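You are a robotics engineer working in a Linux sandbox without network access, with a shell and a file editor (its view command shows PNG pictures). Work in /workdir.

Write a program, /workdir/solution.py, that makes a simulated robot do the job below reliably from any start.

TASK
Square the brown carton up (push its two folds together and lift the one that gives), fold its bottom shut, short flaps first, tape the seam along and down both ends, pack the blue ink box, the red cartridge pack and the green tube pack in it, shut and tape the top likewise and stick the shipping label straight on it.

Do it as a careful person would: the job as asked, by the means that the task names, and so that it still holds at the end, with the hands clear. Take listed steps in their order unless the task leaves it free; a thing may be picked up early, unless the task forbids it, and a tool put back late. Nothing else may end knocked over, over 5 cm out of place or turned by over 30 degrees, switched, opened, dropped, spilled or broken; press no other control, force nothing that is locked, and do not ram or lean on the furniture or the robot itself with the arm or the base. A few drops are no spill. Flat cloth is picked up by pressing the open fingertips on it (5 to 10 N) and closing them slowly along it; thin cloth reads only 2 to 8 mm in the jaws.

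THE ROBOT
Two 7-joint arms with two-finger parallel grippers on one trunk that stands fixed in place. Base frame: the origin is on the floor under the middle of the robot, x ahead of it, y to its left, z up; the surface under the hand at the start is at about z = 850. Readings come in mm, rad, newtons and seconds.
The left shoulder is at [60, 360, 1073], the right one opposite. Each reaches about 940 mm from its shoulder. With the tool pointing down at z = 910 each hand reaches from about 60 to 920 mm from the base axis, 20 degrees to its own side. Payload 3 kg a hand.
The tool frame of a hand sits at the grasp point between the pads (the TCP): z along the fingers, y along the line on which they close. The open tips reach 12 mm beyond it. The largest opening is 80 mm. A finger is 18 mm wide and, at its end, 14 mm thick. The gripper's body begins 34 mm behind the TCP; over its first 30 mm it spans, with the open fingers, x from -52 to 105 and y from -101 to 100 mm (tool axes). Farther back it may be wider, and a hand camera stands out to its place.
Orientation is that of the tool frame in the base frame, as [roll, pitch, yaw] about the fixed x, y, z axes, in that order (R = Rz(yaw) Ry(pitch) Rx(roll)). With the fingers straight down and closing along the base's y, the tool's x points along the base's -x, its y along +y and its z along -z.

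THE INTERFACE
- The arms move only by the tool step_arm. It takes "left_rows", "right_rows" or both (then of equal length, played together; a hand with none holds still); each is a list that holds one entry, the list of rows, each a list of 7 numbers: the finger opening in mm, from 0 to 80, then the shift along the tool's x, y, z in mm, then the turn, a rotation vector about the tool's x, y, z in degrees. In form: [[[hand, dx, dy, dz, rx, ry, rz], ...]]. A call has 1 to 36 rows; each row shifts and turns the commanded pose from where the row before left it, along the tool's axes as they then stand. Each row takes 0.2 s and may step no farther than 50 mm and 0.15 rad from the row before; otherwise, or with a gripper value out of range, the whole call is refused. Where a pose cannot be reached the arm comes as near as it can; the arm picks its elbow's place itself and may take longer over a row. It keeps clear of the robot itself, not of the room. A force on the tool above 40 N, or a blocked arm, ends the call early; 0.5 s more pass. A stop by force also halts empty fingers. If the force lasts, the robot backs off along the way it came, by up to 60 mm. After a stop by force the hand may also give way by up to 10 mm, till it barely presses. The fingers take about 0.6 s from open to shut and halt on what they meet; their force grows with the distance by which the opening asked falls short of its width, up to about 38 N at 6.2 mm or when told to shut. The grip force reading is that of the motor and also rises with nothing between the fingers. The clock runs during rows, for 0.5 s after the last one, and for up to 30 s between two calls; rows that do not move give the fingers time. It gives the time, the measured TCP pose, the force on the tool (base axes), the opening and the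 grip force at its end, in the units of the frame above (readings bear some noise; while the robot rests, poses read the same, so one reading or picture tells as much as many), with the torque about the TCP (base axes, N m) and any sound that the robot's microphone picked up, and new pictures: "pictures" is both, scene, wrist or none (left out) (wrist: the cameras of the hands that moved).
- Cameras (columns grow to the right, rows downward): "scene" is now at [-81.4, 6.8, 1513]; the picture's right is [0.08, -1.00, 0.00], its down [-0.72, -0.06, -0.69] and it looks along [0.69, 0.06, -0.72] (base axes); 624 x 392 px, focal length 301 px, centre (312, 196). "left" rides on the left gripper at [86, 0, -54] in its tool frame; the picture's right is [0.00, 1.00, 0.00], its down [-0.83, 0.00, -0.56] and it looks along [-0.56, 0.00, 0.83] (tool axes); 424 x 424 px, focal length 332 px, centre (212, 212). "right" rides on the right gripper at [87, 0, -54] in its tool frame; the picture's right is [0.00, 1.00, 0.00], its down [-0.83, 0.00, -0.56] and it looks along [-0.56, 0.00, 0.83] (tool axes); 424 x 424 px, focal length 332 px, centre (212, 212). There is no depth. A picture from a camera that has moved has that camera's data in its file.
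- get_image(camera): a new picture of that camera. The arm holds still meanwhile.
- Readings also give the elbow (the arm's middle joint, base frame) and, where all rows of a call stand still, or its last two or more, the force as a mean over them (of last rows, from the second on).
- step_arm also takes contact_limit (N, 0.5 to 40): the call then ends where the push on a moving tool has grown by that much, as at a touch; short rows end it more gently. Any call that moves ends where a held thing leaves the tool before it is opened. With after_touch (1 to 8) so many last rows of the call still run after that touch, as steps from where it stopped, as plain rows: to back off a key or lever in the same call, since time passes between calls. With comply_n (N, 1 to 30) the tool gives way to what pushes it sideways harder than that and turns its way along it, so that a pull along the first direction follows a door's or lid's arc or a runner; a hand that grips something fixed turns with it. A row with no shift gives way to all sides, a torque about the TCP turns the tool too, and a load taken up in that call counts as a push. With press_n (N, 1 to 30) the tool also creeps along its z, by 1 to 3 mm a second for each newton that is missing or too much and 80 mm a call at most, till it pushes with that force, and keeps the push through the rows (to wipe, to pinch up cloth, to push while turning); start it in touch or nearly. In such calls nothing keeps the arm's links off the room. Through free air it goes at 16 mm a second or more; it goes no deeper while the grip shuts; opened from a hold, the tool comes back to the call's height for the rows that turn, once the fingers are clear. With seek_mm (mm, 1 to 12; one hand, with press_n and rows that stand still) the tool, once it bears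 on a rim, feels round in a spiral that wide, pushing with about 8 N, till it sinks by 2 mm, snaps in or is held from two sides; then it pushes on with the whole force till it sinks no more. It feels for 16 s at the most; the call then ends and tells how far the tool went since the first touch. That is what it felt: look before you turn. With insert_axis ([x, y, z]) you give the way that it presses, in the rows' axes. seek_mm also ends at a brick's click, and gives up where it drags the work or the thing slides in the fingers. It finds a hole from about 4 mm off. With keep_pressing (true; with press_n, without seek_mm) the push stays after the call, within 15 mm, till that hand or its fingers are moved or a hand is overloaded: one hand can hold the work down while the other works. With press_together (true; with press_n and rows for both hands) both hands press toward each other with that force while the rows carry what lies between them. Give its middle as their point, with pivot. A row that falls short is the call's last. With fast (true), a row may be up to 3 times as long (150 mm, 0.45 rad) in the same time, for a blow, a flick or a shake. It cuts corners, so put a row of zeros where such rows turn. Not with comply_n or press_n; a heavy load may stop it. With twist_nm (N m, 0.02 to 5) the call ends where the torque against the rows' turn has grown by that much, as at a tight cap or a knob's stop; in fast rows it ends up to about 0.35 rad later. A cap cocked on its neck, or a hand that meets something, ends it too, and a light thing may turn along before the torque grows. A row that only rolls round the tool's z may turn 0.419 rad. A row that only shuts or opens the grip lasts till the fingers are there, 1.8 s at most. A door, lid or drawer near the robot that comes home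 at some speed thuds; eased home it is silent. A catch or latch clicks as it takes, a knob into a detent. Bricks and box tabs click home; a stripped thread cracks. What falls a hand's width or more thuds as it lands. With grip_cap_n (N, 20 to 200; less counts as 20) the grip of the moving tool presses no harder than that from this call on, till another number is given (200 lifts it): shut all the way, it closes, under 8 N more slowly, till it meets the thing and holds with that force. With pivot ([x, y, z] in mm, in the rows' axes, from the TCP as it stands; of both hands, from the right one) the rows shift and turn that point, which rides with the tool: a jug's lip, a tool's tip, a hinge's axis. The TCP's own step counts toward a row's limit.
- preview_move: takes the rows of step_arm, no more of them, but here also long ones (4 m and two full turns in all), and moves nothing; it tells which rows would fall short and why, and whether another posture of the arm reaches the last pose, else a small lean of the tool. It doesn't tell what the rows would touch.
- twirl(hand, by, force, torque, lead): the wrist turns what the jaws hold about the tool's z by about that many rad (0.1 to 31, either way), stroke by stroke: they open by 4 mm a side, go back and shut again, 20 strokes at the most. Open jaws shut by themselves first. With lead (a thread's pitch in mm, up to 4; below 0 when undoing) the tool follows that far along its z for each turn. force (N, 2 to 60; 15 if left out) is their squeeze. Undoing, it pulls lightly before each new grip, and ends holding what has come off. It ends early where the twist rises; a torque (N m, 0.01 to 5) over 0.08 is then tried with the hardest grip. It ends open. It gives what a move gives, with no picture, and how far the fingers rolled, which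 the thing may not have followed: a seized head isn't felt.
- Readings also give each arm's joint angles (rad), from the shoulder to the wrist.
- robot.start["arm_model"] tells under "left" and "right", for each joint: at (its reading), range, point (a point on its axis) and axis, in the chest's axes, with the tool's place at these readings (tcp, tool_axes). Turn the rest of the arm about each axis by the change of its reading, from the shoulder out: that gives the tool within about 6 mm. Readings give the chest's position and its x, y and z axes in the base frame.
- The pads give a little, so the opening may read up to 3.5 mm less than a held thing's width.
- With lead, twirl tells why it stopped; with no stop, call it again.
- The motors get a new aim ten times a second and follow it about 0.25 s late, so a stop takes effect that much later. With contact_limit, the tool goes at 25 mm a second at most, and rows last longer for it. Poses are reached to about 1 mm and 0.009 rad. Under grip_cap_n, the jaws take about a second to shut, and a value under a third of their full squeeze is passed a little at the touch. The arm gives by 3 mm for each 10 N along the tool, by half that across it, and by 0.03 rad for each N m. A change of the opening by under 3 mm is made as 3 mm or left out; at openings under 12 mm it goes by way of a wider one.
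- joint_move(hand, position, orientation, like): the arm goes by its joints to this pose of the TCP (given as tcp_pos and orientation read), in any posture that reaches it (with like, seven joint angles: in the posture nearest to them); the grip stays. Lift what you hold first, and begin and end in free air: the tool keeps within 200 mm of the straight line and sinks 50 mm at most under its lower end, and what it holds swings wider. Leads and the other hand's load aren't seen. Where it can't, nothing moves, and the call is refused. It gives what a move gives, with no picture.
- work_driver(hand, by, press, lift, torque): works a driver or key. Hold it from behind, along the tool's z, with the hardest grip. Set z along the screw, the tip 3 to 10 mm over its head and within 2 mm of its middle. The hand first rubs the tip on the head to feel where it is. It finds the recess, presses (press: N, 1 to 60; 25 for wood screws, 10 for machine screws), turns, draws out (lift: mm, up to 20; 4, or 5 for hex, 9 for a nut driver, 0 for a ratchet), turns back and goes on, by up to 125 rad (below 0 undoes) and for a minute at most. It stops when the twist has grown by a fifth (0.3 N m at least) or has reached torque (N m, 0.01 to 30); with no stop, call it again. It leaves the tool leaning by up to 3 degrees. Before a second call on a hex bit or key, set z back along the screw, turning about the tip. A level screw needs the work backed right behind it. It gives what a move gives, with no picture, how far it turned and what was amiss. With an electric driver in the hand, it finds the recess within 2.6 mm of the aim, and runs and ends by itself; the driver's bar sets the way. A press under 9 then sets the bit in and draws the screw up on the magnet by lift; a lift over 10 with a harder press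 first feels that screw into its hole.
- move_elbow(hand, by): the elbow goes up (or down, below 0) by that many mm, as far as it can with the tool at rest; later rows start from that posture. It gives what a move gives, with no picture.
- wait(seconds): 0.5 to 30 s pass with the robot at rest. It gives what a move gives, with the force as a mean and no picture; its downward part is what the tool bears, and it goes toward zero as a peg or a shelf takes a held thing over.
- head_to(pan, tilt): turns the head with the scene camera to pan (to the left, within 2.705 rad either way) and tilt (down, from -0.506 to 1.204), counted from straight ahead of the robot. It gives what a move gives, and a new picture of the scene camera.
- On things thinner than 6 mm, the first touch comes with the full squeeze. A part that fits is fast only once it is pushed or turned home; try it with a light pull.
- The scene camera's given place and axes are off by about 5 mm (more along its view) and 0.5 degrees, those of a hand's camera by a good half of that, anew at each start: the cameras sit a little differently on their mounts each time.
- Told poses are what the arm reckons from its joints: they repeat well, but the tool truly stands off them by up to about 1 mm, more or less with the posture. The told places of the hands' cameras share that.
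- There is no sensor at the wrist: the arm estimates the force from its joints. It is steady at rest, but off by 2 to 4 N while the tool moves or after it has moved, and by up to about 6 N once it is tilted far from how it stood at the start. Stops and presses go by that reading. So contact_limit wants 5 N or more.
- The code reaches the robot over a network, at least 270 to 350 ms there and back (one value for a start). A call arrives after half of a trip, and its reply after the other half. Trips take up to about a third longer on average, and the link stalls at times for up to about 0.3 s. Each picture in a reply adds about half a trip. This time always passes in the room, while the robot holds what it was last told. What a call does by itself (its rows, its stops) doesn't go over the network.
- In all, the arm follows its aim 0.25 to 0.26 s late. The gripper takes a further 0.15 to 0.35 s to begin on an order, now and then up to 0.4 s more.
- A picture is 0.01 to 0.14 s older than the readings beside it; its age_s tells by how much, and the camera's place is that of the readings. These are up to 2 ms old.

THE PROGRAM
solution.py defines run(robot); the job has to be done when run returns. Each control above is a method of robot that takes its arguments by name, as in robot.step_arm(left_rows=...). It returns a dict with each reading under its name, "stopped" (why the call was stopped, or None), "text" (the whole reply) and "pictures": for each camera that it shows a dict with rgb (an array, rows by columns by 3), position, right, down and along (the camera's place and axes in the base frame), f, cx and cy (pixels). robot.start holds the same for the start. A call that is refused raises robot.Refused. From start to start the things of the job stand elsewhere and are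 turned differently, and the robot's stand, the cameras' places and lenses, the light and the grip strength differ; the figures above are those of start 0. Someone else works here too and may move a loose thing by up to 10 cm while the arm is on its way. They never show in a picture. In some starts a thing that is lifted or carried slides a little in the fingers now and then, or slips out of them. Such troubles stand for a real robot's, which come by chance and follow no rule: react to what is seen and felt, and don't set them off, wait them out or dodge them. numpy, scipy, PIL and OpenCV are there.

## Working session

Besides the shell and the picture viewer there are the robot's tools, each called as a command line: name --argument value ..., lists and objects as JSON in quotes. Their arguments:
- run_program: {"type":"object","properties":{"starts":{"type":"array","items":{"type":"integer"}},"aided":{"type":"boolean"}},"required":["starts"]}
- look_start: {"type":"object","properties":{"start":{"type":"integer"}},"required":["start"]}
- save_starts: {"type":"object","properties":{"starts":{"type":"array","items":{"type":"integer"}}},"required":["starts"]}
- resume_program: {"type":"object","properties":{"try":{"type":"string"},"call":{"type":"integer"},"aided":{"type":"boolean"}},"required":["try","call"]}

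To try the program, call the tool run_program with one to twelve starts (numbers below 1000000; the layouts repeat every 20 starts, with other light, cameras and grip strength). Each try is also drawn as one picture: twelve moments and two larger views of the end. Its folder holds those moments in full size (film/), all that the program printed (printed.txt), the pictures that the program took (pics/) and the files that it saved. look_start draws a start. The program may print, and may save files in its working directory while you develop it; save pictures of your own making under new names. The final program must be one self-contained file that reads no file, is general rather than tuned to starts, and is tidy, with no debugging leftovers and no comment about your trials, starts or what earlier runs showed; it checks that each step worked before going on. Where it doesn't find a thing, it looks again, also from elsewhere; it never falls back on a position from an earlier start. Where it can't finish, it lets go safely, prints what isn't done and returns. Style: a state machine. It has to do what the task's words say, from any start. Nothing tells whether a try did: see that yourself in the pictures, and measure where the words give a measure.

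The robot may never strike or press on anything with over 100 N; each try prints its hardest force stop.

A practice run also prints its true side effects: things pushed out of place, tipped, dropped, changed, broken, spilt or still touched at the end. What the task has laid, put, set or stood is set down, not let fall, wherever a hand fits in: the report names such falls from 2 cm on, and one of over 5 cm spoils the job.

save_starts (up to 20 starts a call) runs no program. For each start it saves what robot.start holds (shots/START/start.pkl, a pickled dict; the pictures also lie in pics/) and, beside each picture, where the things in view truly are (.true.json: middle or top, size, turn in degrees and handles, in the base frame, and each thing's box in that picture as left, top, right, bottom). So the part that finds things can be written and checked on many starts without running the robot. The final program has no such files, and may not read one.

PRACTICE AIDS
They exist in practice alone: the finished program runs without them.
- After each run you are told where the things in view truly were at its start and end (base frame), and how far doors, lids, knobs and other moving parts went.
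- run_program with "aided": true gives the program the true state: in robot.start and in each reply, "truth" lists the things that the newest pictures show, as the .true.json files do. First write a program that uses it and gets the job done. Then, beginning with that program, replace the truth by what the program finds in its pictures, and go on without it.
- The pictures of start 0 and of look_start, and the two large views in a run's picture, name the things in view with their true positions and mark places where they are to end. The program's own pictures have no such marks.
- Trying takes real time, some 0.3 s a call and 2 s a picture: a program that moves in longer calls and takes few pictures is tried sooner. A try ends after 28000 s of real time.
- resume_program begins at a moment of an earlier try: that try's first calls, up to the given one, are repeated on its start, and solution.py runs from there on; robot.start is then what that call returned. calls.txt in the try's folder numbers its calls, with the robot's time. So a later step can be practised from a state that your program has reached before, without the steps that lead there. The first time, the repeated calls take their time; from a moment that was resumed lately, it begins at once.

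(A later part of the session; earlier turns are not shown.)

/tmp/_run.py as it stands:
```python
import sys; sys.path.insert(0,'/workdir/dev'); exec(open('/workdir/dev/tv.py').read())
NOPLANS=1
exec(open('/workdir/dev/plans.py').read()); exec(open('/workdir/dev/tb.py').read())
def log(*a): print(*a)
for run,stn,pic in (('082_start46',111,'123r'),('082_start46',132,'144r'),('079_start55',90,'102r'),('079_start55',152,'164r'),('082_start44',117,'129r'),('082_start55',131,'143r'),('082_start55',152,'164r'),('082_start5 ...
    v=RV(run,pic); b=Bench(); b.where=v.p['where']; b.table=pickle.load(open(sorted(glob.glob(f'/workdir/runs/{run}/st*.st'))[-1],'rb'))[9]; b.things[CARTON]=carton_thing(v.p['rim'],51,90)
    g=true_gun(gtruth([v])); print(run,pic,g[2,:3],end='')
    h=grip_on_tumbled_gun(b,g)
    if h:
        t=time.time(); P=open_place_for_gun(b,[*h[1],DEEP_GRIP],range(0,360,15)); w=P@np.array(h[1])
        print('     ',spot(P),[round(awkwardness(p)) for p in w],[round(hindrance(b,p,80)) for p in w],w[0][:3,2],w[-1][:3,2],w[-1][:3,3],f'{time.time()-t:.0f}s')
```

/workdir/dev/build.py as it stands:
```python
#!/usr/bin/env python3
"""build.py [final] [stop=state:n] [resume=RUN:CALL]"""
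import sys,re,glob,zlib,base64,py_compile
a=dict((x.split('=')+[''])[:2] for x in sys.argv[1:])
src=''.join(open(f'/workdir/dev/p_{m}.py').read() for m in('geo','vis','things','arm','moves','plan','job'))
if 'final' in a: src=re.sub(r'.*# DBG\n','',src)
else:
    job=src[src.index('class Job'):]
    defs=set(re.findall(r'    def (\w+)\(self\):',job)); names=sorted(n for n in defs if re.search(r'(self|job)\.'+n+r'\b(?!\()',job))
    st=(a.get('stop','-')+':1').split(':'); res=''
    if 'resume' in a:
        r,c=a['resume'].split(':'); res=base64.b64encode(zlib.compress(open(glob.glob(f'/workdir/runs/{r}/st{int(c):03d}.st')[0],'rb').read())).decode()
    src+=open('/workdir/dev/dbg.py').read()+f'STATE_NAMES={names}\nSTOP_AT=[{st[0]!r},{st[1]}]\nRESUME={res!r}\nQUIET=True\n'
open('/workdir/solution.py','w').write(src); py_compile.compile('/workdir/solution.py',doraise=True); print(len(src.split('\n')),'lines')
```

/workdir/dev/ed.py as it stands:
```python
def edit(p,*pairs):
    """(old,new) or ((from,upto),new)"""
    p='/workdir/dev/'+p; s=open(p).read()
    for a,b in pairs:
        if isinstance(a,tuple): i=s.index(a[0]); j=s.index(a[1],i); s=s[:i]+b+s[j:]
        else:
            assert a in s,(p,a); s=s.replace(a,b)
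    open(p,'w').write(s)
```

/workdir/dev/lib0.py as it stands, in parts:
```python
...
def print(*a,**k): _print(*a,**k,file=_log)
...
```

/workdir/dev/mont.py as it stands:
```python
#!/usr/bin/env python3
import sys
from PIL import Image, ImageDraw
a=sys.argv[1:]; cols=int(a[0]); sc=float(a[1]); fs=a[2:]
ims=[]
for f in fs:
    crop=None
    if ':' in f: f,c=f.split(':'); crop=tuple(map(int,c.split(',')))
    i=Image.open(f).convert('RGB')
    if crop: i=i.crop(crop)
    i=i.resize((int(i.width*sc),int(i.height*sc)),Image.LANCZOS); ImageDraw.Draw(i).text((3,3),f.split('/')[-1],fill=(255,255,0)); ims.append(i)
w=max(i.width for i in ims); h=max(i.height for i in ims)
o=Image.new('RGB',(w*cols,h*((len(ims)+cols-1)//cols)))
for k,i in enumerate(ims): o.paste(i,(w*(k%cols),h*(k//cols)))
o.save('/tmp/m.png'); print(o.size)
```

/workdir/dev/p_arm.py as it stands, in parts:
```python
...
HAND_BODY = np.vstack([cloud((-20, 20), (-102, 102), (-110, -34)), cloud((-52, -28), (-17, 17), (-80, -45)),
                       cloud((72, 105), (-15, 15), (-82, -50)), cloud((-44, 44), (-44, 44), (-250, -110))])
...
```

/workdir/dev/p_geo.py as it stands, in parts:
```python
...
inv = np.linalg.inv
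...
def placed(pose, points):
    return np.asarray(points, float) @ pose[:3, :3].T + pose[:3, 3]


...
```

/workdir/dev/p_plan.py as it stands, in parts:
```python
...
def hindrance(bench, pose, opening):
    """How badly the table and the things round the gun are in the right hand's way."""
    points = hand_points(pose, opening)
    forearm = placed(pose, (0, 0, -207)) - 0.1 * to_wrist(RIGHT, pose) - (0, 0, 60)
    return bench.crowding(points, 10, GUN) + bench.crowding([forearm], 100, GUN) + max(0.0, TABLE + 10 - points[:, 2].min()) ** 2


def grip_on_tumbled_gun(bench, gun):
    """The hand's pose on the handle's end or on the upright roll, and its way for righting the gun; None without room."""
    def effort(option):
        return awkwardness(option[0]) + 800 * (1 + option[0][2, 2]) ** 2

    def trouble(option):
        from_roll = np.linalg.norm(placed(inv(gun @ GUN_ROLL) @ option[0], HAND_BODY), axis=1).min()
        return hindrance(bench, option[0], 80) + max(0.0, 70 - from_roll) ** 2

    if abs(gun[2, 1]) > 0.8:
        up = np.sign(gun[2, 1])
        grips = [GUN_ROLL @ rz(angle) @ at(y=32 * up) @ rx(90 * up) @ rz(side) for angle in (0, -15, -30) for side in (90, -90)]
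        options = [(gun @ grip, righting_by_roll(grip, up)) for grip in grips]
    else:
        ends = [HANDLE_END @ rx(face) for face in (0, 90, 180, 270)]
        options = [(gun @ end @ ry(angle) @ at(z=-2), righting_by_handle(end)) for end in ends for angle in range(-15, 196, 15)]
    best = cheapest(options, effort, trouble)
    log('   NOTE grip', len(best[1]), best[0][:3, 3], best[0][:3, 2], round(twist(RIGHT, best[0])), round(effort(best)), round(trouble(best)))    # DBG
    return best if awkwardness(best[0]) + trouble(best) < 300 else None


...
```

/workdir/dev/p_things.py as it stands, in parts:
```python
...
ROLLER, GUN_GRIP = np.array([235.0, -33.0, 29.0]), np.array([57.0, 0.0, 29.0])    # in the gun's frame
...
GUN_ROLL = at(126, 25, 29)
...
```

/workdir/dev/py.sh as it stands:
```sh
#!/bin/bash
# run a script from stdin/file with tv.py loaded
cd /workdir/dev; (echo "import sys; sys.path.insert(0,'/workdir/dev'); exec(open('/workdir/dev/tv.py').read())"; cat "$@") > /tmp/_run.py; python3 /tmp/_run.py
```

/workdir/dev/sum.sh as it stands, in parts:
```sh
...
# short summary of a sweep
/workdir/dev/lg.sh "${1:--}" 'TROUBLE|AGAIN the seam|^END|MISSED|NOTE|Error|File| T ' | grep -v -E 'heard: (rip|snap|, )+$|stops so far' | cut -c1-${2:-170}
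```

```bash
cd /workdir; cat dev/p_geo.py dev/p_vis.py
```

```text
"""Erect, tape, pack, seal and label a carton with two arms.

Lengths are in mm and angles in degrees.  Poses are 4 x 4 matrices in the base frame.
"""
import collections
import contextlib
import functools
import itertools

import cv2
import numpy as np
from scipy.spatial.transform import Rotation

LEFT, RIGHT = HANDS = ("left", "right")
SIDE = {LEFT: 1, RIGHT: -1}
TABLE = 850.0


class Trouble(Exception):
    """A step did not go as it should."""


class OutOfReach(Trouble):
    """An arm has ended short of a pose."""


# --------------------------------------------------------------------------- geometry

inv = np.linalg.inv


def at(x=0.0, y=0.0, z=0.0):
    pose = np.eye(4)
    pose[:3, 3] = x, y, z
    return pose


def about(axis, angle):
    i, j = (axis + 1) % 3, (axis + 2) % 3
    pose = np.eye(4)
    pose[i, i] = pose[j, j] = cos(angle)
    pose[j, i], pose[i, j] = sin(angle), -sin(angle)
    return pose


def rx(angle):
    return about(0, angle)


def ry(angle):
    return about(1, angle)


def rz(angle):
    return about(2, angle)


def sin(angle):
    return np.sin(np.radians(angle))


def cos(angle):
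    return np.cos(np.radians(angle))


def wrap(angle, period=360.0):
    return (angle + period / 2) % period - period / 2


def bearing(vector):
    return float(np.degrees(np.arctan2(vector[1], vector[0])))


def on_table(x, y, yaw):
    return at(x, y, TABLE) @ rz(yaw)


def raised(pose, height):
    return at(z=max(0.0, height - pose[2, 3])) @ pose


def spot(pose):
    """The x, y and yaw of a pose."""
    return np.array([pose[0, 3], pose[1, 3], bearing(pose[:, 0])])


def placed(pose, points):
    return np.asarray(points, float) @ pose[:3, :3].T + pose[:3, 3]


def turn_between(a, b):
    """The rotation vector, in a's axes and in degrees, that turns a into b."""
    return np.degrees(Rotation.from_matrix(a[:3, :3].T @ b[:3, :3]).as_rotvec())


def apart(a, b):
    """The distance and the angle between two poses."""
    return np.linalg.norm(a[:3, 3] - b[:3, 3]), np.linalg.norm(turn_between(a, b))


def close(a, b, distance, angle):
    d, t = apart(a, b)
    return d <= distance and t <= angle


def blend(a, b, share):
    pose = at(*(a[:3, 3] + share * (b[:3, 3] - a[:3, 3])))
    pose[:3, :3] = a[:3, :3] @ Rotation.from_rotvec(np.radians(share * turn_between(a, b))).as_matrix()
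    return pose


def steps(start, end, count):
    """Evenly spaced values after start, up to and with end."""
    return list(np.linspace(start, end, count + 1)[1:])


def lean(heading, tilt):
    """Fingers tilted from straight down toward a heading, the camera behind them."""
    return rz(heading) @ ry(180 - tilt)


def block(xs, ys, zs):
    return np.array(list(itertools.product(xs, ys, zs)), float)


def cloud(*spans):
    """Points 25 mm apart at most throughout a box."""
    return block(*(np.linspace(low, high, 2 + int(abs(high - low) // 25)) for low, high in spans))


def drum(x, y, radius, zs):
    return np.array([(x + radius * cos(a), y + radius * sin(a), z) for a in range(0, 360, 15) for z in zs])


def inside(polygon, point):
    """How far a point lies within the polygon, seen from above."""
    return cv2.pointPolygonTest(polygon, (float(point[0]), float(point[1])), True)


# --------------------------------------------------------------------------- vision

TABLE_HUE = np.array([-0.18, -0.24])    # log(red / green), log(blue / green)
FINGERTIPS = np.array([0.0, 29.2, 100.6])    # in a hand camera's axes
PAD_SPAN = 76.0


class View:
    """A picture, sorted into colours, in which the outlines of known shapes are fitted.

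    A shape is a list of layers, each a colour and the convex parts that show in it.
    """

    def __init__(self, picture, cast=(0.0, 0.0), offset=(0.0, 0.0, 0.0)):
        self.axes = np.array([picture["right"], picture["down"], picture["along"]], float)
        self.eye = np.array(picture["position"], float) + offset @ self.axes
        self.focal = picture["f"]
        self.middle = np.array([picture["cx"], picture["cy"]]) - 0.5
        self.rgb = rgb = cv2.GaussianBlur(np.asarray(picture["rgb"], np.float32), (0, 0), 0.7)
        logs = np.log(rgb + 6)
        self.hue = logs[..., [0, 2]] - logs[..., [1]] - np.float32(cast)
        self.light = rgb.max(axis=2)
        r, b = self.hue[..., 0], self.hue[..., 1]
        lit = self.light > 16
        self.masks = {
            "table": lit & (r < -0.05) & (r > -0.42) & (b < -0.03) & (b > -0.5),
            "card": lit & (r > 0.02) & (r < 0.72) & (b < -0.24) & (r - b > 0.42),
            "gun": lit & (r > 0.5) & (b < -0.06) & (r + b > 0.3),
            "red": lit & (r > 0.45) & (b > -0.06),
            "green": lit & (r < -0.4) & (b < -0.35),
            "blue": lit & (r < -0.2) & (b > 0.12) & (b - r > 0.5),
        }
        coloured = np.any(list(self.masks.values()), axis=0)
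        self.masks["tape"] = self.masks["card"] & (r - b > 0.95)
        ground = self.masks["table"].astype(np.float32)
        overall = ((ground * self.light).sum() + 120) / (ground.sum() + 1)
        level = (cv2.blur(ground * self.light, (101, 101)) + 0.1 * overall) / (cv2.blur(ground, (101, 101)) + 0.1)
        self.masks["white"] = ~coloured & (self.light > level)
        for printed in ("red", "green", "blue", "white"):
            solid = cv2.morphologyEx(self.masks[printed].astype(np.uint8), cv2.MORPH_CLOSE, np.ones((7, 7)))
            self.masks[printed] = cv2.morphologyEx(solid, cv2.MORPH_OPEN, np.ones((3, 3))) > 0
        self.masks["dark"] = ~self.masks["white"] & (~coloured | (self.light < 0.55 * level))
        self.masks["mirror"] = ~self.masks["table"]
        self.weights, self.blurs = {}, {}

    def cast(self):
        """How far this camera's colours are off, judged by the table top."""
        ground = self.hue[self.masks["table"] & (self.light > 60)]
        return np.median(ground, axis=0) - TABLE_HUE if len(ground) > 15000 else None

    def offset(self):
        """How far a hand camera sits off its told place, judged by the open fingertips."""
        zoom, top, width = 3, 275, 130
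        tips = []
        for half in (self.light[top:, :width], self.light[top:, :-width - 1:-1]):
            shade = np.sqrt(cv2.resize(half, None, fx=zoom, fy=zoom, interpolation=cv2.INTER_CUBIC).clip(0, 130))
            down, inward = np.gradient(cv2.GaussianBlur(shade, (0, 0), zoom))
            front = np.roll(cv2.blur(-down, (20 * zoom, 1)), 20 * zoom, axis=1).clip(0)
            pad = np.roll(cv2.blur(inward, (1, 10 * zoom)), -26 * zoom, axis=0).clip(0)
            tips.append(np.array(np.unravel_index(np.argmax(front * pad), shade.shape)) / zoom)
        (row_a, in_a), (row_b, in_b) = tips
        seen = np.array([(in_a - in_b) / 2, top + (row_a + row_b) / 2 - self.middle[1], self.focal])
        offset = FINGERTIPS - seen * PAD_SPAN / (self.light.shape[1] - in_a - in_b)
        return offset if abs(row_a - row_b) < 8 and np.abs(offset).max() < 12 else None

    def bar(self, width):
        """Two points along a red bar of that width which the camera's own hand holds."""
        rows = np.arange(0, 261, 4)
        reddening = np.gradient(cv2.GaussianBlur(self.hue[..., 0].clip(-0.1, 0.35), (0, 0), 4), axis=1)
        sharpness = np.linalg.norm(np.gradient(cv2.GaussianBlur(np.sqrt(self.rgb), (0, 0), 0.7), axis=1), axis=2)
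        edges, spans = reddening * np.sqrt(sharpness), 0
        halves = np.array(list(itertools.product(range(40, 210), range(15, 110))))
        for side in (-1, 1):
            columns = np.round(self.middle[0] + side * np.linspace(*halves.T, len(rows))).astype(int)
            spans = spans + halves[np.argmin(side * edges[rows[:, None], columns].sum(axis=0))]
        return [self.eye + (0, row - self.middle[1], self.focal) @ self.axes * width / span
                for row, span in zip(rows[[0, -1]], spans)]

    def paper_in_pads(self):
        """Whether a bright edge shows between the shut pads of the camera's own hand."""
        strip = self.light[285:345, 185:240] + 5
        return np.median(strip[:, 9:-9] / np.maximum(strip[:, :-18], strip[:, 18:]), axis=0).max() > 1.2

    def pixels(self, points):
        seen = (np.asarray(points, float) - self.eye) @ self.axes.T
        return self.middle + self.focal * seen[..., :2] / np.maximum(seen[..., 2:], 5.0)

    def pixel_area(self, pose):
        return np.sum((pose[:3, 3] - self.eye) ** 2) / self.focal ** 2

    def point(self, pixel, z):
        ray = np.append((np.asarray(pixel) - self.middle) / self.focal, 1.0) @ self.axes
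        return self.eye + ray * (z - self.eye[2]) / min(ray[2], -1e-3)

    def outline(self, parts, pose):
        canvas = np.zeros(self.light.shape, np.uint8)
        for part in parts:
            corners = np.round(self.pixels(placed(pose, part)) * 16).astype(np.int32)
            cv2.fillConvexPoly(canvas, cv2.convexHull(corners), 1, shift=4)
        return canvas

    def weight(self, colour):
        """1 where the colour shows, -1 on the background, about 0 on what may stand in front."""
        if colour not in self.weights:
            other = np.where(self.masks["table"] | self.masks["card"] | (colour in ("white", "dark")), -1.0, -0.1)
            if colour in ("red", "green", "blue", "dark"):
                other[self.masks["white"]] = 0.3    # print and glare
            if colour == "tape":
                other[self.masks["card"]] = 0.2
            self.weights[colour] = np.where(self.masks[colour], 0.4 if colour == "mirror" else 1.0, other).astype(np.float32)
        return self.weights[colour]

    def areas(self, shape, pose):
        """Each layer's colour, and where it shows past the nearer layers."""
        hidden = 0
        for colour, parts in sorted(shape, key=lambda layer: np.linalg.norm(placed(pose, layer[1][0].mean(axis=0)) - self.eye)):
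            area = self.outline(parts, pose)
            yield colour, cv2.subtract(area, hidden)
            hidden = hidden | area

    def score(self, shape, pose):
        return sum(cv2.mean(self.weight(colour), area)[0] * cv2.countNonZero(area) for colour, area in self.areas(shape, pose))

    def share(self, colour, parts, pose):
        """The share of the parts' outline that has the colour."""
        area = self.outline(parts, pose) > 0
        return float(self.masks[colour][area].mean()) if area.sum() > 5 else 0.0

    def nearby(self, colour, points):
        """How much of the colour shows round each of the points."""
        if colour not in self.blurs:
            self.blurs[colour] = np.pad(cv2.blur(self.masks[colour].astype(np.float32), (9, 9)), 1)
        columns, rows = np.moveaxis(self.pixels(points) + 1.5, -1, 0).astype(int)
        return self.blurs[colour][rows.clip(0, self.light.shape[0] + 1), columns.clip(0, self.light.shape[1] + 1)]

    def match(self, shape, pose):
        """From -1 to 1: how well the shape shows at the pose."""
        return self.score(shape, pose) / max(50, sum(cv2.countNonZero(area) for _, area in self.areas(shape, pose)))

    def table(self):
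        """The corners of the table top, as far as it shows."""
        ground = cv2.morphologyEx(self.masks["table"].astype(np.uint8), cv2.MORPH_OPEN, np.ones((7, 7)))
        patches, _ = cv2.findContours(ground, cv2.RETR_EXTERNAL, cv2.CHAIN_APPROX_SIMPLE)
        if not patches:
            raise Trouble("the table is not in sight")
        largest = max(map(cv2.contourArea, patches))
        corners = cv2.convexHull(np.vstack([p for p in patches if cv2.contourArea(p) > 0.01 * largest]))
        return np.array([self.point(corner, TABLE)[:2] for corner in corners[:, 0]], np.float32)

    def find(self, shape, yaws):
        """The best pose of the shape anywhere on the table, or None."""
        colour, parts = shape[0]
        middle = np.mean([part.mean(axis=0) for part in parts], axis=0)
        blobs = cv2.morphologyEx(self.masks[colour].astype(np.uint8), cv2.MORPH_OPEN, np.ones((2, 2)))
        _, _, stats, centres = cv2.connectedComponentsWithStats(blobs)
        table = self.table()
        found = []
        for area, centre in zip(stats[1:, cv2.CC_STAT_AREA], centres[1:]):
            x, y, _ = self.point(centre, TABLE + middle[2])
            seeds = [on_table(x, y, yaw) @ at(-middle[0], -middle[1]) for yaw in yaws]
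            expected = cv2.countNonZero(self.outline(parts, seeds[0]))
            if 0.15 * expected < area < 2.5 * expected and inside(table, (x, y)) > -40:
                found += [fit([self], shape, seed, 16, 2) for seed in seeds]
        found = [pose for pose in found if inside(table, pose[:, 3]) > -40]
        if not found:
            return None
        pose = fit([self], shape, max(found, key=lambda p: self.match(shape, p)), 2)
        return pose if self.match(shape, pose) > 0.3 else None


def fit(views, shape, pose, first=16.0, last=0.25, free=(0, 1, 5)):
    """Nudge the pose till the shape fits the views best.

    free names the ways it may go: 0 to 2 shift it along its own axes, 3 to 5 turn it about them.
    """
    size = max(np.linalg.norm(part, axis=1).max() for _, parts in shape for part in parts)
    moves = sorted(itertools.product((-1, 0, 1), repeat=len(free)), key=np.count_nonzero)[1:73]
    votes = [view.pixel_area(pose) for view in views]
    best, step = np.dot(votes, [view.score(shape, pose) for view in views]), first
    while step >= last:
        for move in moves:
            nudge = np.zeros(6)
            nudge[list(free)] = step * np.array(move)
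            a, b, c = nudge[3:] * 75 / size
            trial = pose @ at(*nudge[:3]) @ rx(a) @ ry(b) @ rz(c)
            worth = np.dot(votes, [view.score(shape, trial) for view in views])
            if worth > best:
                best, pose = worth, trial
                moves.insert(0, moves.pop(moves.index(move)))
                break
        else:
            step /= 2
    return pose


def find_tumbled(views, shape, top):
    """The likeliest pose of a shape that lies in any attitude between the table and that height.

    The search goes by the colour of the shape's first layer, and by the table that its parts hide.
    """
    def hits(colour, points):
        return sum(view.nearby(colour, points) for view in views)

    def worth(pose):
        return sum(view.pixel_area(pose) * view.score(shape, pose) for view in views)

    colour = shape[0][0]
    marks = [parts[0].mean(axis=0) for layer, parts in shape if layer == colour]
    samples = [0.6 * part[::1 + len(part) // 9] + 0.4 * part.mean(axis=0) for _, parts in shape[:2] for part in parts]
    places = block(range(250, 1100, 10), range(-700, 400, 10), np.arange(TABLE + 20, top, 12))
    places = places[np.argsort(-hits(colour, places))[:150], None]
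    seeds = []
    for yaw, pitch, roll in itertools.product(range(0, 360, 12), range(-40, 61, 20), range(0, 360, 45)):
        turn = rz(yaw) @ ry(pitch) @ rx(roll)
        origins = np.vstack([places[::1 + 3 * index] - mark for index, mark in enumerate(placed(turn, marks))])
        votes = (sum(hits(layer, origins + placed(turn, points)).mean(axis=1) for (layer, _), points in zip(shape[:2], samples))
                 - hits("table", origins + placed(turn, np.vstack(samples))).mean(axis=1))
        seeds.append((votes.max(), at(*origins[votes.argmax(), 0]) @ turn))
    poses = [seed for _, seed in sorted(seeds, key=lambda seed: seed[0])[-300:]]
    for count, first, last in ((12, 8, 8), (3, 4, 1)):
        poses = [fit(views, shape, pose, first, last, range(6)) for pose in sorted(poses, key=worth)[-count:]]
    return max(poses, key=worth)
```

```bash
cd /workdir; python3 dev/mont.py 3 1 runs/083_start46/c125r.png runs/083_start46/c127r.png runs/083_start46/c131s.png; grep -E "NOTE (tumbled|grip)|TROUBLE" runs/083_start46/log.txt | cut -c1-170
```

```text
(1872, 424)
   NOTE tumbled 127 [ 825.8 -247.1  881.3] [-0.8  0.4  0.4] [-0.5 -0.8 -0.1] [[826.0, -250.0, 882.0]]
   NOTE grip 4 [ 724.6 -193.2  934.1] [-0.2  0.3 -0.9] 5 5 9
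TROUBLE fetch_gun stopped in row 1 (right hand): the held thing left the tool; the commanded pose is now the measured one
   NOTE tumbled 152 [ 821.7 -247.   881.1] [-0.8  0.5  0.4] [-0.5 -0.9 -0.1] [[822.0, -251.0, 882.0]]
   NOTE grip 4 [ 721.7 -191.2  934.2] [-0.3  0.2 -0.9] 5 4 9
TROUBLE fetch_gun stopped in row 1 (right hand): the held thing left the tool; the commanded pose is now the measured one
   NOTE tumbled 177 [ 814.1 -245.1  880.2] [-0.8  0.5  0.4] [-0.5 -0.9 -0.1] [[814.0, -250.0, 882.0]]
   NOTE grip 4 [ 715.1 -187.7  933.4] [-0.3  0.2 -0.9] 4 4 9
TROUBLE fetch_gun stopped in row 10 (right hand): the force on the tool changed by as much as was asked; the commanded pose now lies on the row's line, as far along as 
   NOTE tumbled 201 [ 814.  -246.8  881.9] [-0.8  0.5  0.4] [-0.5 -0.8 -0.1] [[815.0, -251.0, 882.0]]
   NOTE grip 4 [ 715.5 -188.6  935.2] [-0.3  0.2 -0.9] 3 4 9
TROUBLE fetch_gun stopped in row 1 (right hand): the held thing left the tool; the commanded pose is now the measured one
   NOTE tumbled 226 [ 799.7 -246.   881.2] [-0.8  0.5  0.4] [-0.6 -0.8 -0.1] [[802.0, -250.0, 882.0]]
   NOTE grip 4 [ 705.2 -182.3  935.4] [-0.3  0.3 -0.9] 0 5 9
TROUBLE fetch_gun stopped in row 1 (right hand): the held thing left the tool; the commanded pose is now the measured one
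   NOTE tumbled 251 [ 789.8 -242.2  880.7] [-0.8  0.5  0.4] [-0.6 -0.8 -0. ] [[790.0, -246.0, 882.0]]
   NOTE grip 4 [ 696.1 -176.8  934.3] [-0.3  0.3 -0.9] -2 4 9
TROUBLE fetch_gun stopped in row 3 (right hand): the held thing left the tool; the commanded pose is now the measured one
   NOTE tumbled 277 [ 784.8 -242.6  881.9] [-0.7  0.6  0.4] [-0.7 -0.7 -0.2] [[785.0, -245.0, 882.0]]
   NOTE grip 4 [ 692.5 -175.1  935.5] [-0.1  0.4 -0.9] -6 9 9
TROUBLE fetch_gun stopped in row 3 (right hand): the held thing left the tool; the commanded pose is now the measured one
   NOTE tumbled 303 [ 781.  -238.3  881.8] [-0.7  0.6  0.4] [-0.7 -0.7 -0.2] [[781.0, -242.0, 882.0]]
   NOTE grip 4 [ 689.  -169.7  934.5] [-0.1  0.4 -0.9] -7 8 9
TROUBLE fetch_gun stopped in row 10 (right hand): the force on the tool changed by as much as was asked; the commanded pose now lies on the row's line, as far along as 
   NOTE tumbled 327 [ 780.7 -238.1  880.1] [-0.7  0.6  0.4] [-0.7 -0.7 -0.2] [[781.0, -242.0, 882.0]]
   NOTE grip 4 [ 689.2 -170.1  934.3] [-0.1  0.4 -0.9] -7 9 9
TROUBLE fetch_gun stopped in row 9 (right hand): the force on the tool changed by as much as was asked; the commanded pose now lies on the row's line, as far along as t
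```

View /tmp/m.png

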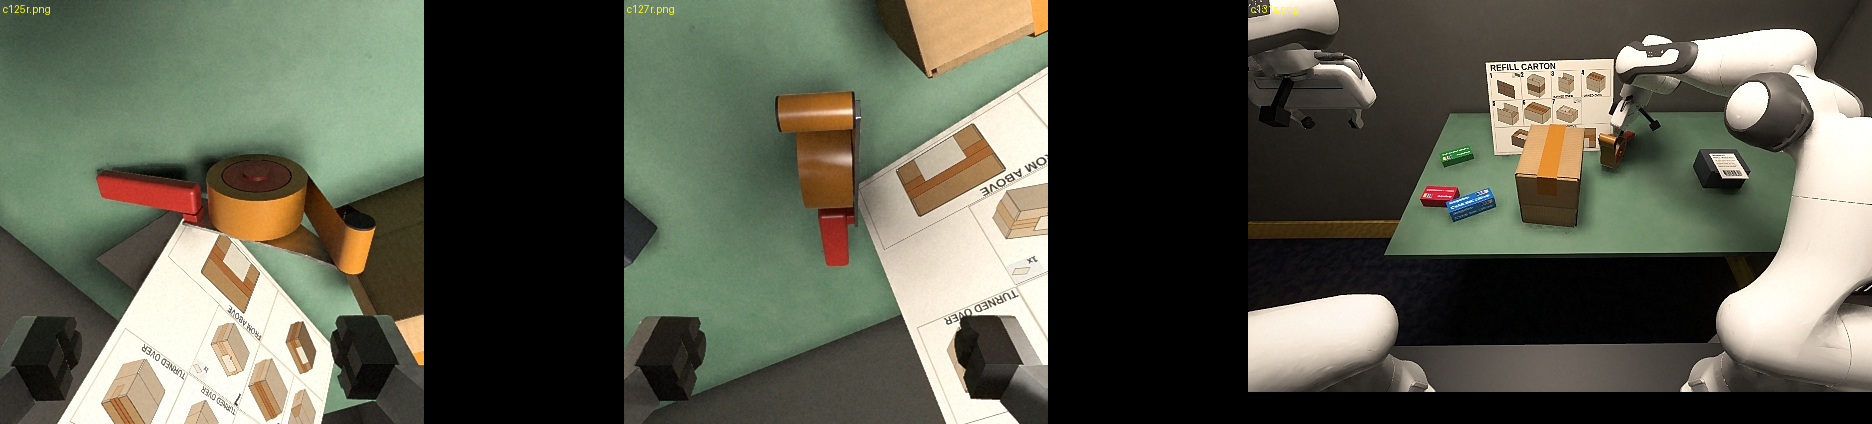

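```bash
cd /workdir; cat dev/b.sh dev/ds.sh dev/sum.sh dev/lg.sh; python3 - <<'E'
import sys; sys.path.insert(0,'/workdir/dev')
from ed import edit
edit('p_plan.py',
("""        from_roll = np.linalg.norm(placed(inv(gun @ GUN_ROLL) @ option[0], HAND_BODY), axis=1).min()
        return hindrance(bench, option[0], 80) + max(0.0, 70 - from_roll) ** 2
""","""        body = placed(inv(gun) @ option[0], HAND_BODY)
        return hindrance(bench, option[0], 80) + sum(max(0.0, wanted - np.linalg.norm(body - part, axis=1).min()) ** 2
                                                     for part, wanted in ((GUN_ROLL[:3, 3], 70), (ROLLER, 35)))
"""),
("for angle in (0, -15, -30) for side in (90, -90)]","for angle in (0, -15, -30) for side in (0, 180)]"))
E
dev/b.sh 4 resume=082_start46:111 stop=set_for_taping:1
```

```text
#!/bin/bash
# dev build with N setbacks allowed
cd /workdir; n=$1; shift; dev/build.py "$@"; sed -i "s/SETBACKS_BORNE = [0-9]*/SETBACKS_BORNE = $n/" solution.py
#!/bin/bash
# ds.sh "{layout:(top,state,stage,share),...}" [build args]
cd /workdir; p=$1; shift; dev/build.py "$@"; cat dev/drop.py dev/drops.py >> solution.py; echo "PLANS = $p" >> solution.py
echo "print('KEYS =',{k:[float(x) for n in ('blue','red','label') for x in L[k].get(n,(0,0))[:2]] for k in range(20)})" > /tmp/k.py; dev/py.sh /tmp/k.py >> solution.py; python3 -m py_compile solution.py
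#!/bin/bash
# short summary of a sweep
/workdir/dev/lg.sh "${1:--}" 'TROUBLE|AGAIN the seam|^END|MISSED|NOTE|Error|File| T ' | grep -v -E 'heard: (rip|snap|, )+$|stops so far' | cut -c1-${2:-170}
#!/bin/bash
# lg.sh [run-glob|-] [grep -E pattern]  (default: latest run number, all starts, no move lines)
cd /workdir/runs; g=$1; if [ -z "$g" -o "$g" = "-" ]; then g="$(ls | sort | tail -1 | cut -c1-3)_*"; fi
for d in $(ls -dv $g); do echo "== $d"; if [ -n "$2" ]; then grep -E "$2" $d/log.txt; else grep -v -E '#[0-9]+ [mq] ' $d/log.txt; fi | sed 's/  */ /g; s/\[ /[/g; s/ \]/]/g; s/\. /  /g; s/  */ /g'; done
1837 lines
```

resume_program --try "082_start46" --call 111 --aided true

```text
start 46: the program ran to its end; ended at 775 s after 182 calls; force stops 0; side effects: none; picture: runs/084_start46/film.png
truly, at the start (base frame, mm): brown carton middle [536.0, -13.0, 852.0], turned -81.0 degrees; blue ink box middle [422.0, 240.0, 872.0], turned -62.0 degrees; brown carton inside top [489.0, -20.0, 928.0], turned -81.0 degrees; red cartridge pack middle [542.0, 350.0, 867.0], turned 86.0 degrees; green tube pack middle [742.0, 349.0, 863.0], turned 116.0 degrees; shipping label middle [609.0, -518.0, 925.0], turned -91.0 degrees; red tape gun middle [578.0, -366.0, 879.0], turned -3.0 degrees; brown carton back wall middle [559.0, -161.0, 861.0], turned to 178.0 degrees (shut 90.0, open 0.0); brown carton back top flap middle [649.0, -147.0, 861.0], turned to 0.0 degrees (shut 90.0, open 0.0); brown carton back bottom flap middle [469.0, -175.0, 861.0], turned to 0.0 degrees (shut 90.0, open 0.0); brown carton front top flap middle [626.0, 1.0, 852.0], turned to 0.0 degrees (shut 90.0, open 0.0); label feeder middle [635.0, -518.0, 887.0], turned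 -91.0 degrees; brown carton front bottom flap middle [446.0, -27.0, 852.0], turned to 0.0 degrees (shut 90.0, open 0.0); brown carton left wall middle [531.0, 22.0, 858.0], turned to 2.0 degrees (shut 90.0, open 0.0); brown carton left top flap middle [617.0, 35.0, 858.0], turned to 0.0 degrees (shut 90.0, open 0.0); brown carton left bottom flap middle [444.0, 8.0, 858.0], turned to 0.0 degrees (shut 90.0, open 0.0)
truly, at the end (base frame, mm): brown carton middle [572.0, 83.0, 905.0], turned -7.0 degrees; blue ink box middle [638.0, 1.0, 879.0], turned -96.0 degrees; green tube pack middle [564.0, 11.0, 901.0], turned 83.0 degrees; shipping label middle [609.0, -518.0, 925.0], turned -91.0 degrees; brown carton back top flap middle [554.0, -76.0, 996.0], turned to -10.7 degrees (shut 90.0, open 0.0); brown carton front top flap middle [573.0, 91.0, 996.0], turned to -11.0 degrees (shut 90.0, open 0.0); brown carton back wall middle [555.0, -69.0, 905.0], turned to 90.7 degrees (shut 90.0, open 0.0); brown carton right top flap middle [674.0, -6.0, 993.0], turned to -0.0 degrees (shut 90.0, open 0.0); brown carton left top flap middle [451.0, 21.0, 993.0], turned to -1.5 degrees (shut 90.0, open 0.0); brown carton right wall middle [674.0, -7.0, 905.0], turned to 89.3 degrees (shut 90.0, open 0.0); brown carton front bottom flap middle [567.0, 45.0, 852.0], turned to 89.9 degrees (shut 90.0, open 0.0); brown carton left wall middle [452.0, 20.0, 905.0], turned to 89.3 degrees (shut 90.0, open 0.0); brown carton right bottom flap middle [636.0, -2.0, 856.0], turned to 89.7 degrees (shut 90.0, open 0.0); red tape gun middle [579.0, -367.0, 879.0], turned -3.0 degrees; carton leaflet middle [866.0, 17.0, 983.0], turned -86.0 degrees; label feeder middle [635.0, -518.0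, 887.0], turned -91.0 degrees
truly, parts that move: brown carton back wall turns from 90 (shut) to 0 (open) degrees: 178 at the start, 90.7 to 178 on the way, 90.7 at the end; brown carton back top flap turns from 90 (shut) to 0 (open) degrees: 0 at the start, -70.6 to 3.8 on the way, -10.7 at the end; brown carton back bottom flap turns from 90 (shut) to 0 (open) degrees: 0 at the start, 0 to 89.9 on the way, 89.8 at the end; brown carton front top flap turns from 90 (shut) to 0 (open) degrees: 0 at the start, -68.7 to 3.2 on the way, -11 at the end; brown carton front bottom flap turns from 90 (shut) to 0 (open) degrees: 0 at the start, 0 to 90 on the way, 89.9 at the end; brown carton left wall turns from 90 (shut) to 0 (open) degrees: 2 at the start, 2 to 89.3 on the way, 89.3 at the end; brown carton left top flap turns from 90 (shut) to 0 (open) degrees: 0 at the start, -2.7 to 0 on the way, -1.5 at the end; brown carton left bottom flap turns from 90 (shut) to 0 (open) degrees: 0 at the start, 0 to 89.7 on the way, 89.7 at the end
Could not yet shut and tape its bottom: the tape gun did not lie ready.
Could not yet pack the red cartridge pack: stopped in row 7 (left hand): the held thing left the tool; the commanded pose is now the measured one.
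```

```bash
cd /workdir; dev/lg.sh - | grep -v -E 'heard: (rip|snap|, )+$' | cut -c1-190 | head -70; grep -E "snap (hang|ends)" runs/084_start46/log.txt; dev/py.sh /dev/stdin <<'E'
print(L[6])
E
```

```text
== 084_start46
FETCH_GUN #111 t279
 #114 sight carton [555 10.3 -7.4] err [1 -0.2 -0.4] fit [99 99] 90 fbf=90 bbf=90 bw=91 lbf=90 rbf=90 rw=89 lw=89 btf=1 
 NOTE tumbled 127 [825.3 -246.7 881.] [-0.8 0.4 0.4] [-0.5 -0.9 -0.1] [[826.0, -250.0, 882.0]]
 NOTE grip 4 [724.4 -192.7 934.2] [-0.3 0.2 -0.9] 97 4 9
AGAIN the tape gun did not lie ready
RECOVER #137 t380
FETCH_GUN #142 t388
 #145 sight carton [554.9 9.5 -7.1] err [0.9 -1 -0.2] fit [99 99] 90 fbf=90 bbf=90 bw=91 lbf=90 rbf=90 lw=89 rw=89 btf=1 
 NOTE tumbled 158 [509.6 -391.3 879.3] [0.7 0.7 -0.] [0 -0 1.] [[506.0, -393.0, 879.0]]
 #161 sight tape gun [505.6 -393.9 43.6] err [-0.4 -0.9 -0.4] fit [81] 0.0 
 place_for_gun [505.6 -393.9 43.6] 0.0s
 #170 sight tape gun [484.8 -379.9 -2.7] err [-0.2 -0.9 0.3] fit [82] 0.0 
INSPECT_SEAM #172 t497
 #175 sight carton [554.4 9.3 -7.4] err [0.4 -1.2 -0.4] fit [100 99] 90 fbf=90 bbf=90 bw=91 lbf=90 rbf=90 lw=89 rw=89 btf=1 
TURN_OVER #180 t512
 #183 sight carton [555 9.9 -7.1] err [1 -0.6 -0.1] fit [99 99] 90 fbf=90 bbf=90 bw=91 lbf=90 rbf=90 lw=89 rw=89 btf=1 
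 place_for_packing [555 9.9 -7.1] 0.0s
SPREAD_FLAPS #192 t544
 #195 sight carton [556.1 9.6 -6.6] err [1.1 0.1 0.9] fit [98 98] 0.0 btf=1 bw=91 rw=89 lw=89 bbf=90 fbf=90 rbf=90 
 #201 sight carton [555.8 9.2 -5.9] err [0.8 -0.3 1.] fit [98 98] -34 btf=-34 ftf=-33 bw=91 rw=89 bbf=90 lw=89 fbf=90 rbf=90 
TAKE_PACK #205 t570
 #207 sight blue ink box [506.2 247.9 117.2] err [2.2 -0.1 0.2] fit [82] 0.0 
 #209 T left hand out of reach, approached as far as the arm can: row 1
STOW_PACK #212 t586
 #214 sight carton [556 9.2 -6.3] err [1 -0.3 0.6] fit [98] -34 btf=-34 ftf=-33 bw=91 rw=89 lw=89 bbf=90 fbf=90 rbf=90 
 #218 T left hand out of reach, approached as far as the arm can: row 1
LOOK_INSIDE #230 t627
TAKE_PACK #232 t629
 #234 sight red cartridge pack [543.3 350.3 86.2] err [1.3 0.3 0.2] fit [74] 0.0 
 #236 T left hand out of reach, approached as far as the arm can: row 1
 #239 T heard: thud
 #239 T stopped in row 7 (left hand): the held thing left the tool; the commanded pose is now the measured one
TROUBLE take_pack stopped in row 7 (left hand): the held thing left the tool; the commanded pose is now the measured one
 S ftf=-33 ltf=-2 lw=89 fbf=90 btf=-34 rw=89 
AGAIN stopped in row 7 (left hand): the held thing left the tool; the commanded pose is now the measured one
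RECOVER #240 t646
LOOK_INSIDE #245 t653
TAKE_PACK #247 t663
 #249 sight red cartridge pack [544.7 351.7 86.2] err [1.7 0.7 1.2] fit [75] 0.0 
 #251 T left hand out of reach, approached as far as the arm can: row 1
STOW_PACK #254 t680
 #256 sight carton [564.4 7.7 -7.3] err [1.4 0.2 0.2] fit [96] -34 btf=-34 bw=91 ltf=-2 ftf=-33 lw=89 rw=89 rbf=90 fbf=90 
 #260 T left hand out of reach, approached as far as the arm can: row 1
LOOK_INSIDE #264 t708
TAKE_PACK #266 t711
 #268 sight green tube pack [743.6 349.5 -64.4] err [1.6 0.5 -0.4] fit [62] 0.0 
 #270 T left hand out of reach, approached as far as the arm can: row 1
STOW_PACK #273 t728
 #275 sight carton [564.6 7.7 -6.9] err [0.6 0.2 0.5] fit [96] -34 btf=-34 bw=91 ltf=-2 lw=89 ftf=-33 rw=89 bbf=90 rbf=90 
 #279 T left hand out of reach, approached as far as the arm can: row 1
LOOK_INSIDE #283 t755
RAISE_FLAPS #285 t758
 #290 sight carton [565.1 7.4 -6.8] err [1.1 -0.1 0.6] fit [94 93] -34 btf=-34 ftf=-33 bw=91 ltf=-2 rw=89 lw=89 fbf=90 rbf=90 
SET_FOR_TAPING #293 t775
END #293 t775
  #133 q snap hang 133s
  #137 q snap hang 137s
  #177 q snap ends 177l
  #178 q snap ends 178r
  #179 q snap ends 179s
{'flat': array([547.7, -86.9,   8.8]), 'label': array([ 609., -518.,   -1.]), 'feeder': array([ 635., -518.,   -1.]), 'leaf': array([865.,  15.,   4.]), 'blue': array([422., 240., -62.]), 'red': array([542., 350.,  86.]), 'green': array([742., 349., 116.]), 'gun': array([ 483., -379.,   -3.]), 'dir': '/workdir/runs/035_start26'}
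```

```bash
cd /workdir; grep -E "#(20[7-9]|21[0-9]|22[0-9]|230) m" runs/084_start46/log.txt | sed 's/  */ /g' | cut -c1-110; grep -E "#(217|218|219) q" runs/084_start46/log.txt
```

```text
 #208 m l[501.4 257.4 933.8] F[-0.7 -0.3 -0.4] g66.0 e1381
 #209 m l[501.3 257.4 933.9] F[-0.8 -0.4 -0.2] g66.0 e1381
 #210 m l[501.5 257.9 888.9] F[-0.5 -1.5 -0.7] g66.0 e1370
 #211 m l[501.5 257.9 889.1] F[-0.8 -1.6 -0.5] g43.1 e1370
 #212 m l[ 500.8 258.1 1118.2] F[ 0.3 -0.9 -1.7] g43.1 e1397
 #213 m r[ 535. -189.8 1133.3] F[ 1.2 -1.6 -1. ] g79.9 e1399
 #215 m r[ 535.2 -190.6 1150.2] F[ 2.2 0.2 -1.7] g79.9 e1399
 #216 m r[ 419.7 -430.1 1200.1] F[ 0. -0.7 -1. ] g79.9 e1379
 #217 m l[ 573.9 19.7 1109.2] F[-0.3 -0.5 -1.1] g43.1 e1365
 #218 m l[ 573.9 19.7 1109.2] F[-0.4 -0.6 -1.1] g43.1 e1365
 #219 m l[573.7 19.3 931.7] F[ 0.3 0.4 -1.1] g43.1 e1330
 #220 m l[573.3 19.6 907. ] F[ 0.4 0.7 -1.7] g43.1 e1321
 #221 m l[573.4 19.7 907.1] F[ 0.4 0.1 -0.2] g54.1 e1321
 #222 m l[541.6 23.1 936.2] F[ 0.3 -0.4 1. ] g54.1 e1304
 #223 m l[541.4 23.2 936.2] F[ 0.2 -0.3 1.1] g0.0 e1305
 #224 m l[557.6 21.1 896.4] F[1.7 0.3 0.8] g0.0 e1307
 #225 m l[557.6 20.8 897.2] F[2.8 0.9 1.7] g19.8 e1308
 #226 m l[557.2 20.5 897.3] F[0.8 0.5 2.8] g34.5 e1308
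 #227 m l[557.1 20.7 896.2] F[1.4 0.3 0.1] g49.5 e1308
 #228 m l[557.3 20.8 896.4] F[1.8 0.8 0.3] g64.5 e1308
 #229 m l[557.4 20.8 896.4] F[1.6 0.8 0.2] g79.4 e1308
 #230 m l[ 556.8 21.1 1111.2] F[-0.1 -0.1 -0.6] g79.4 e1353
  #217 q l[0.39, 0.22, 0.36, 1.73, -0.56, 1.31, -0.71]
  #218 q l[0.39, 0.22, 0.36, 1.73, -0.56, 1.31, -0.71]
  #219 q l[0.41, 0.42, 0.31, 1.9, -0.72, 1.01, -0.48]
```

```bash
cd /workdir; for s in 50 53 60 63; do echo == $s; grep -iE "leant|let fall|fall" runs/082_start$s/*.txt | grep -v log.txt | cut -c1-300; awk '/^STOW_PACK/{c++} c==1' runs/082_start$s/log.txt | head -18 | grep -v " r\[" | sed 's/  */ /g' | cut -c1-170; done; ls runs/082_start50 | grep -v -E '^(c[0-9]|st[0-9])'
```

```text
== 50
STOW_PACK #150 t381
 #152 sight carton [479.5 -41.1 -11.7] err [ 1. -1.6 2.5] fit [96] -34 btf=-33 bw=92 ftf=-34 rw=88 bbf=90 lw=88 rbf=90 
 #155 m l[ 498.9 -31.8 1108.8] F[ 2. 1.1 -4.4] g42.8
 #155 q l[-1.04, -0.96, 1.48, 1.83, 0.52, 1.31, -1.38]
 #156 m l[499. -32.9 931.5] F[ 0.5 1.6 -0.8] g42.8
 #156 q l[-1.11, -1.08, 1.77, 1.99, 0.7, 1.0, -1.34]
 #157 T the left forearm leant on something, up to 17 N
 #157 T stopped in row 5 (left hand): the force on the tool changed by as much as was asked; the commanded pose now lies on the row's line, as far along as the tool got
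 #157 m l[498.9 -32.2 917.6] F[ 2.7 1.8 -2.2] g42.8
 #157 q l[-1.12, -1.1, 1.79, 1.99, 0.73, 0.99, -1.35]
 #158 T the left forearm leant on something, up to 5 N
 #158 m l[498.4 -32.7 917.6] F[ 3.3 1. -0.2] g54.1
== 53
STOW_PACK #169 t403
 #171 sight carton [547.5 12.9 -4.8] err [-0. -0.6 1.5] fit [98] -34 btf=-34 bw=92 ftf=-34 rw=88 lw=88 bbf=90 rbf=90 fbf=90 
 #174 m l[ 562.8 24.7 1109.8] F[-0.5 -1.2 -2.2] g43.0
 #174 q l[0.23, 0.2, 0.53, 1.77, -0.58, 1.32, -0.67]
 #175 m l[563.5 23.1 932.1] F[ 0.4 -1.1 -0.7] g43.0
 #175 q l[0.25, 0.42, 0.5, 1.93, -0.78, 1.05, -0.42]
 #176 m l[562.7 22.7 907.5] F[ 0.5 -1.1 -0.2] g43.0
 #176 q l[0.26, 0.46, 0.48, 1.93, -0.82, 1.02, -0.39]
 #177 m l[562.7 22.7 907.7] F[ 0.3 -0.8 1.4] g54.2
 #177 q l[0.26, 0.46, 0.48, 1.93, -0.82, 1.02, -0.39]
 #178 m l[531.1 25.5 937. ] F[ 1.5 -0.6 1.2] g54.2
 #178 q l[0.21, 0.55, 0.56, 1.7, -0.45, 1.44, -0.78]
== 60
== 63
STOW_PACK #164 t409
 #166 sight carton [549.4 -20.2 -9.9] err [-0.6 -0.7 0.2] fit [97] -34 btf=-34 bw=90 lw=90 rw=90 bbf=90 ftf=-34 rbf=90 fbf=90 
 #169 m l[ 567.4 -10.2 1108.4] F[-1. 0.4 -1.9] g43.4
 #169 q l[0.63, 0.24, 0.15, 1.68, -0.52, 1.3, -0.76]
 #170 m l[566.9 -10.6 930.3] F[-0.8 0.1 -1.3] g43.4
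 #170 q l[0.67, 0.43, 0.08, 1.87, -0.62, 0.97, -0.57]
 #171 m l[567.3 -10.8 905.9] F[-0.5 0.1 -2.3] g43.4
 #171 q l[0.67, 0.47, 0.07, 1.87, -0.64, 0.94, -0.55]
 #172 m l[566.3 -10.8 906. ] F[-1. -0.2 0. ] g54.3
 #172 q l[0.67, 0.47, 0.07, 1.87, -0.64, 0.94, -0.54]
 #173 m l[534.6 -5.1 935.1] F[ 0.7 0.7 -0.3] g54.3
 #173 q l[0.58, 0.55, 0.17, 1.61, -0.3, 1.42, -0.93]
calls.txt
film
film.png
log.txt
pics
printed.txt
solution.py
```

```bash
cd /workdir; cat dev/drop.py dev/drops.py; dev/ds.sh "{4:(1,'take_gun',3,0.5),15:(0,'take_gun',3,0.65),13:(0,'return_gun',1,0.3),18:(1,'tape',1,0.7)}"; sed -i "s/SETBACKS_BORNE = [0-9]*/SETBACKS_BORNE = 6/" solution.py
```

```text
# practice only: open the fingers part of the way through a move with the gun
def drop_at(self, stage, share):
    arms = self.arms; plain = arms.rows; count = [0]
    def rows(paths, step, turn):
        r = plain(paths, step, turn)
        if RIGHT in r and self.gun_rest is not None and self.holds_gun():
            count[0] += 1
            if count[0] == stage:
                n = max(1, int(len(r[RIGHT]) * share)); del arms.rows
                part = r[RIGHT][:n] + [[50.0] + row[1:] for row in (r[RIGHT][n:n + 3] + [[0] * 7] * 3)[:4]]
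                for i in range(0, len(part), 36): arms.call('step_arm', right_rows=[part[i:i + 36]])
                arms.aim[RIGHT] = arms.pose(RIGHT); arms.grip(RIGHT, 0)
                log('NOTE dropped', stage, share, arms.gap(RIGHT), SPY.n)
                raise Trouble('dropped')
        return r
    arms.rows = rows
def gun_log():
    g = {t['name']: t for t in SPY.get_image(camera='scene').get('truth') or []}.get('red tape gun')
    log('NOTE truth', SPY.n, g and (g['centre'], g['handles'][0], g['yaw'], g['tilt'])); return g

# practice only: whole job with one deliberate release of the gun, chosen by layout
def _hook(name):
    plain = getattr(Job, name)
    def g(self):
        plan = self.__dict__.get('plan')
        if plan and plan[0] == (self.rim == RIM_TOP) and plan[1] == name:
            self.plan = None; drop_at(self, *plan[2:])
        return plain(self)
    g.__name__ = name; setattr(Job, name, g)
for _n in ('take_gun', 'tape', 'return_gun'): _hook(_n)
_look = Job.look_around
def look_around(self):
    r = _look(self)
    if 'plan' not in self.__dict__:
        p = np.r_[spot(self.bench.where[BLUE])[:2], spot(self.bench.where[RED])[:2], spot(self.bench.where[LABEL])[:2]]
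        k = min(KEYS, key=lambda k: np.abs(p - KEYS[k]).sum()); self.plan = PLANS.get(k); log('NOTE layout', k, self.plan)
    return r
Job.look_around = look_around
1837 lines
```

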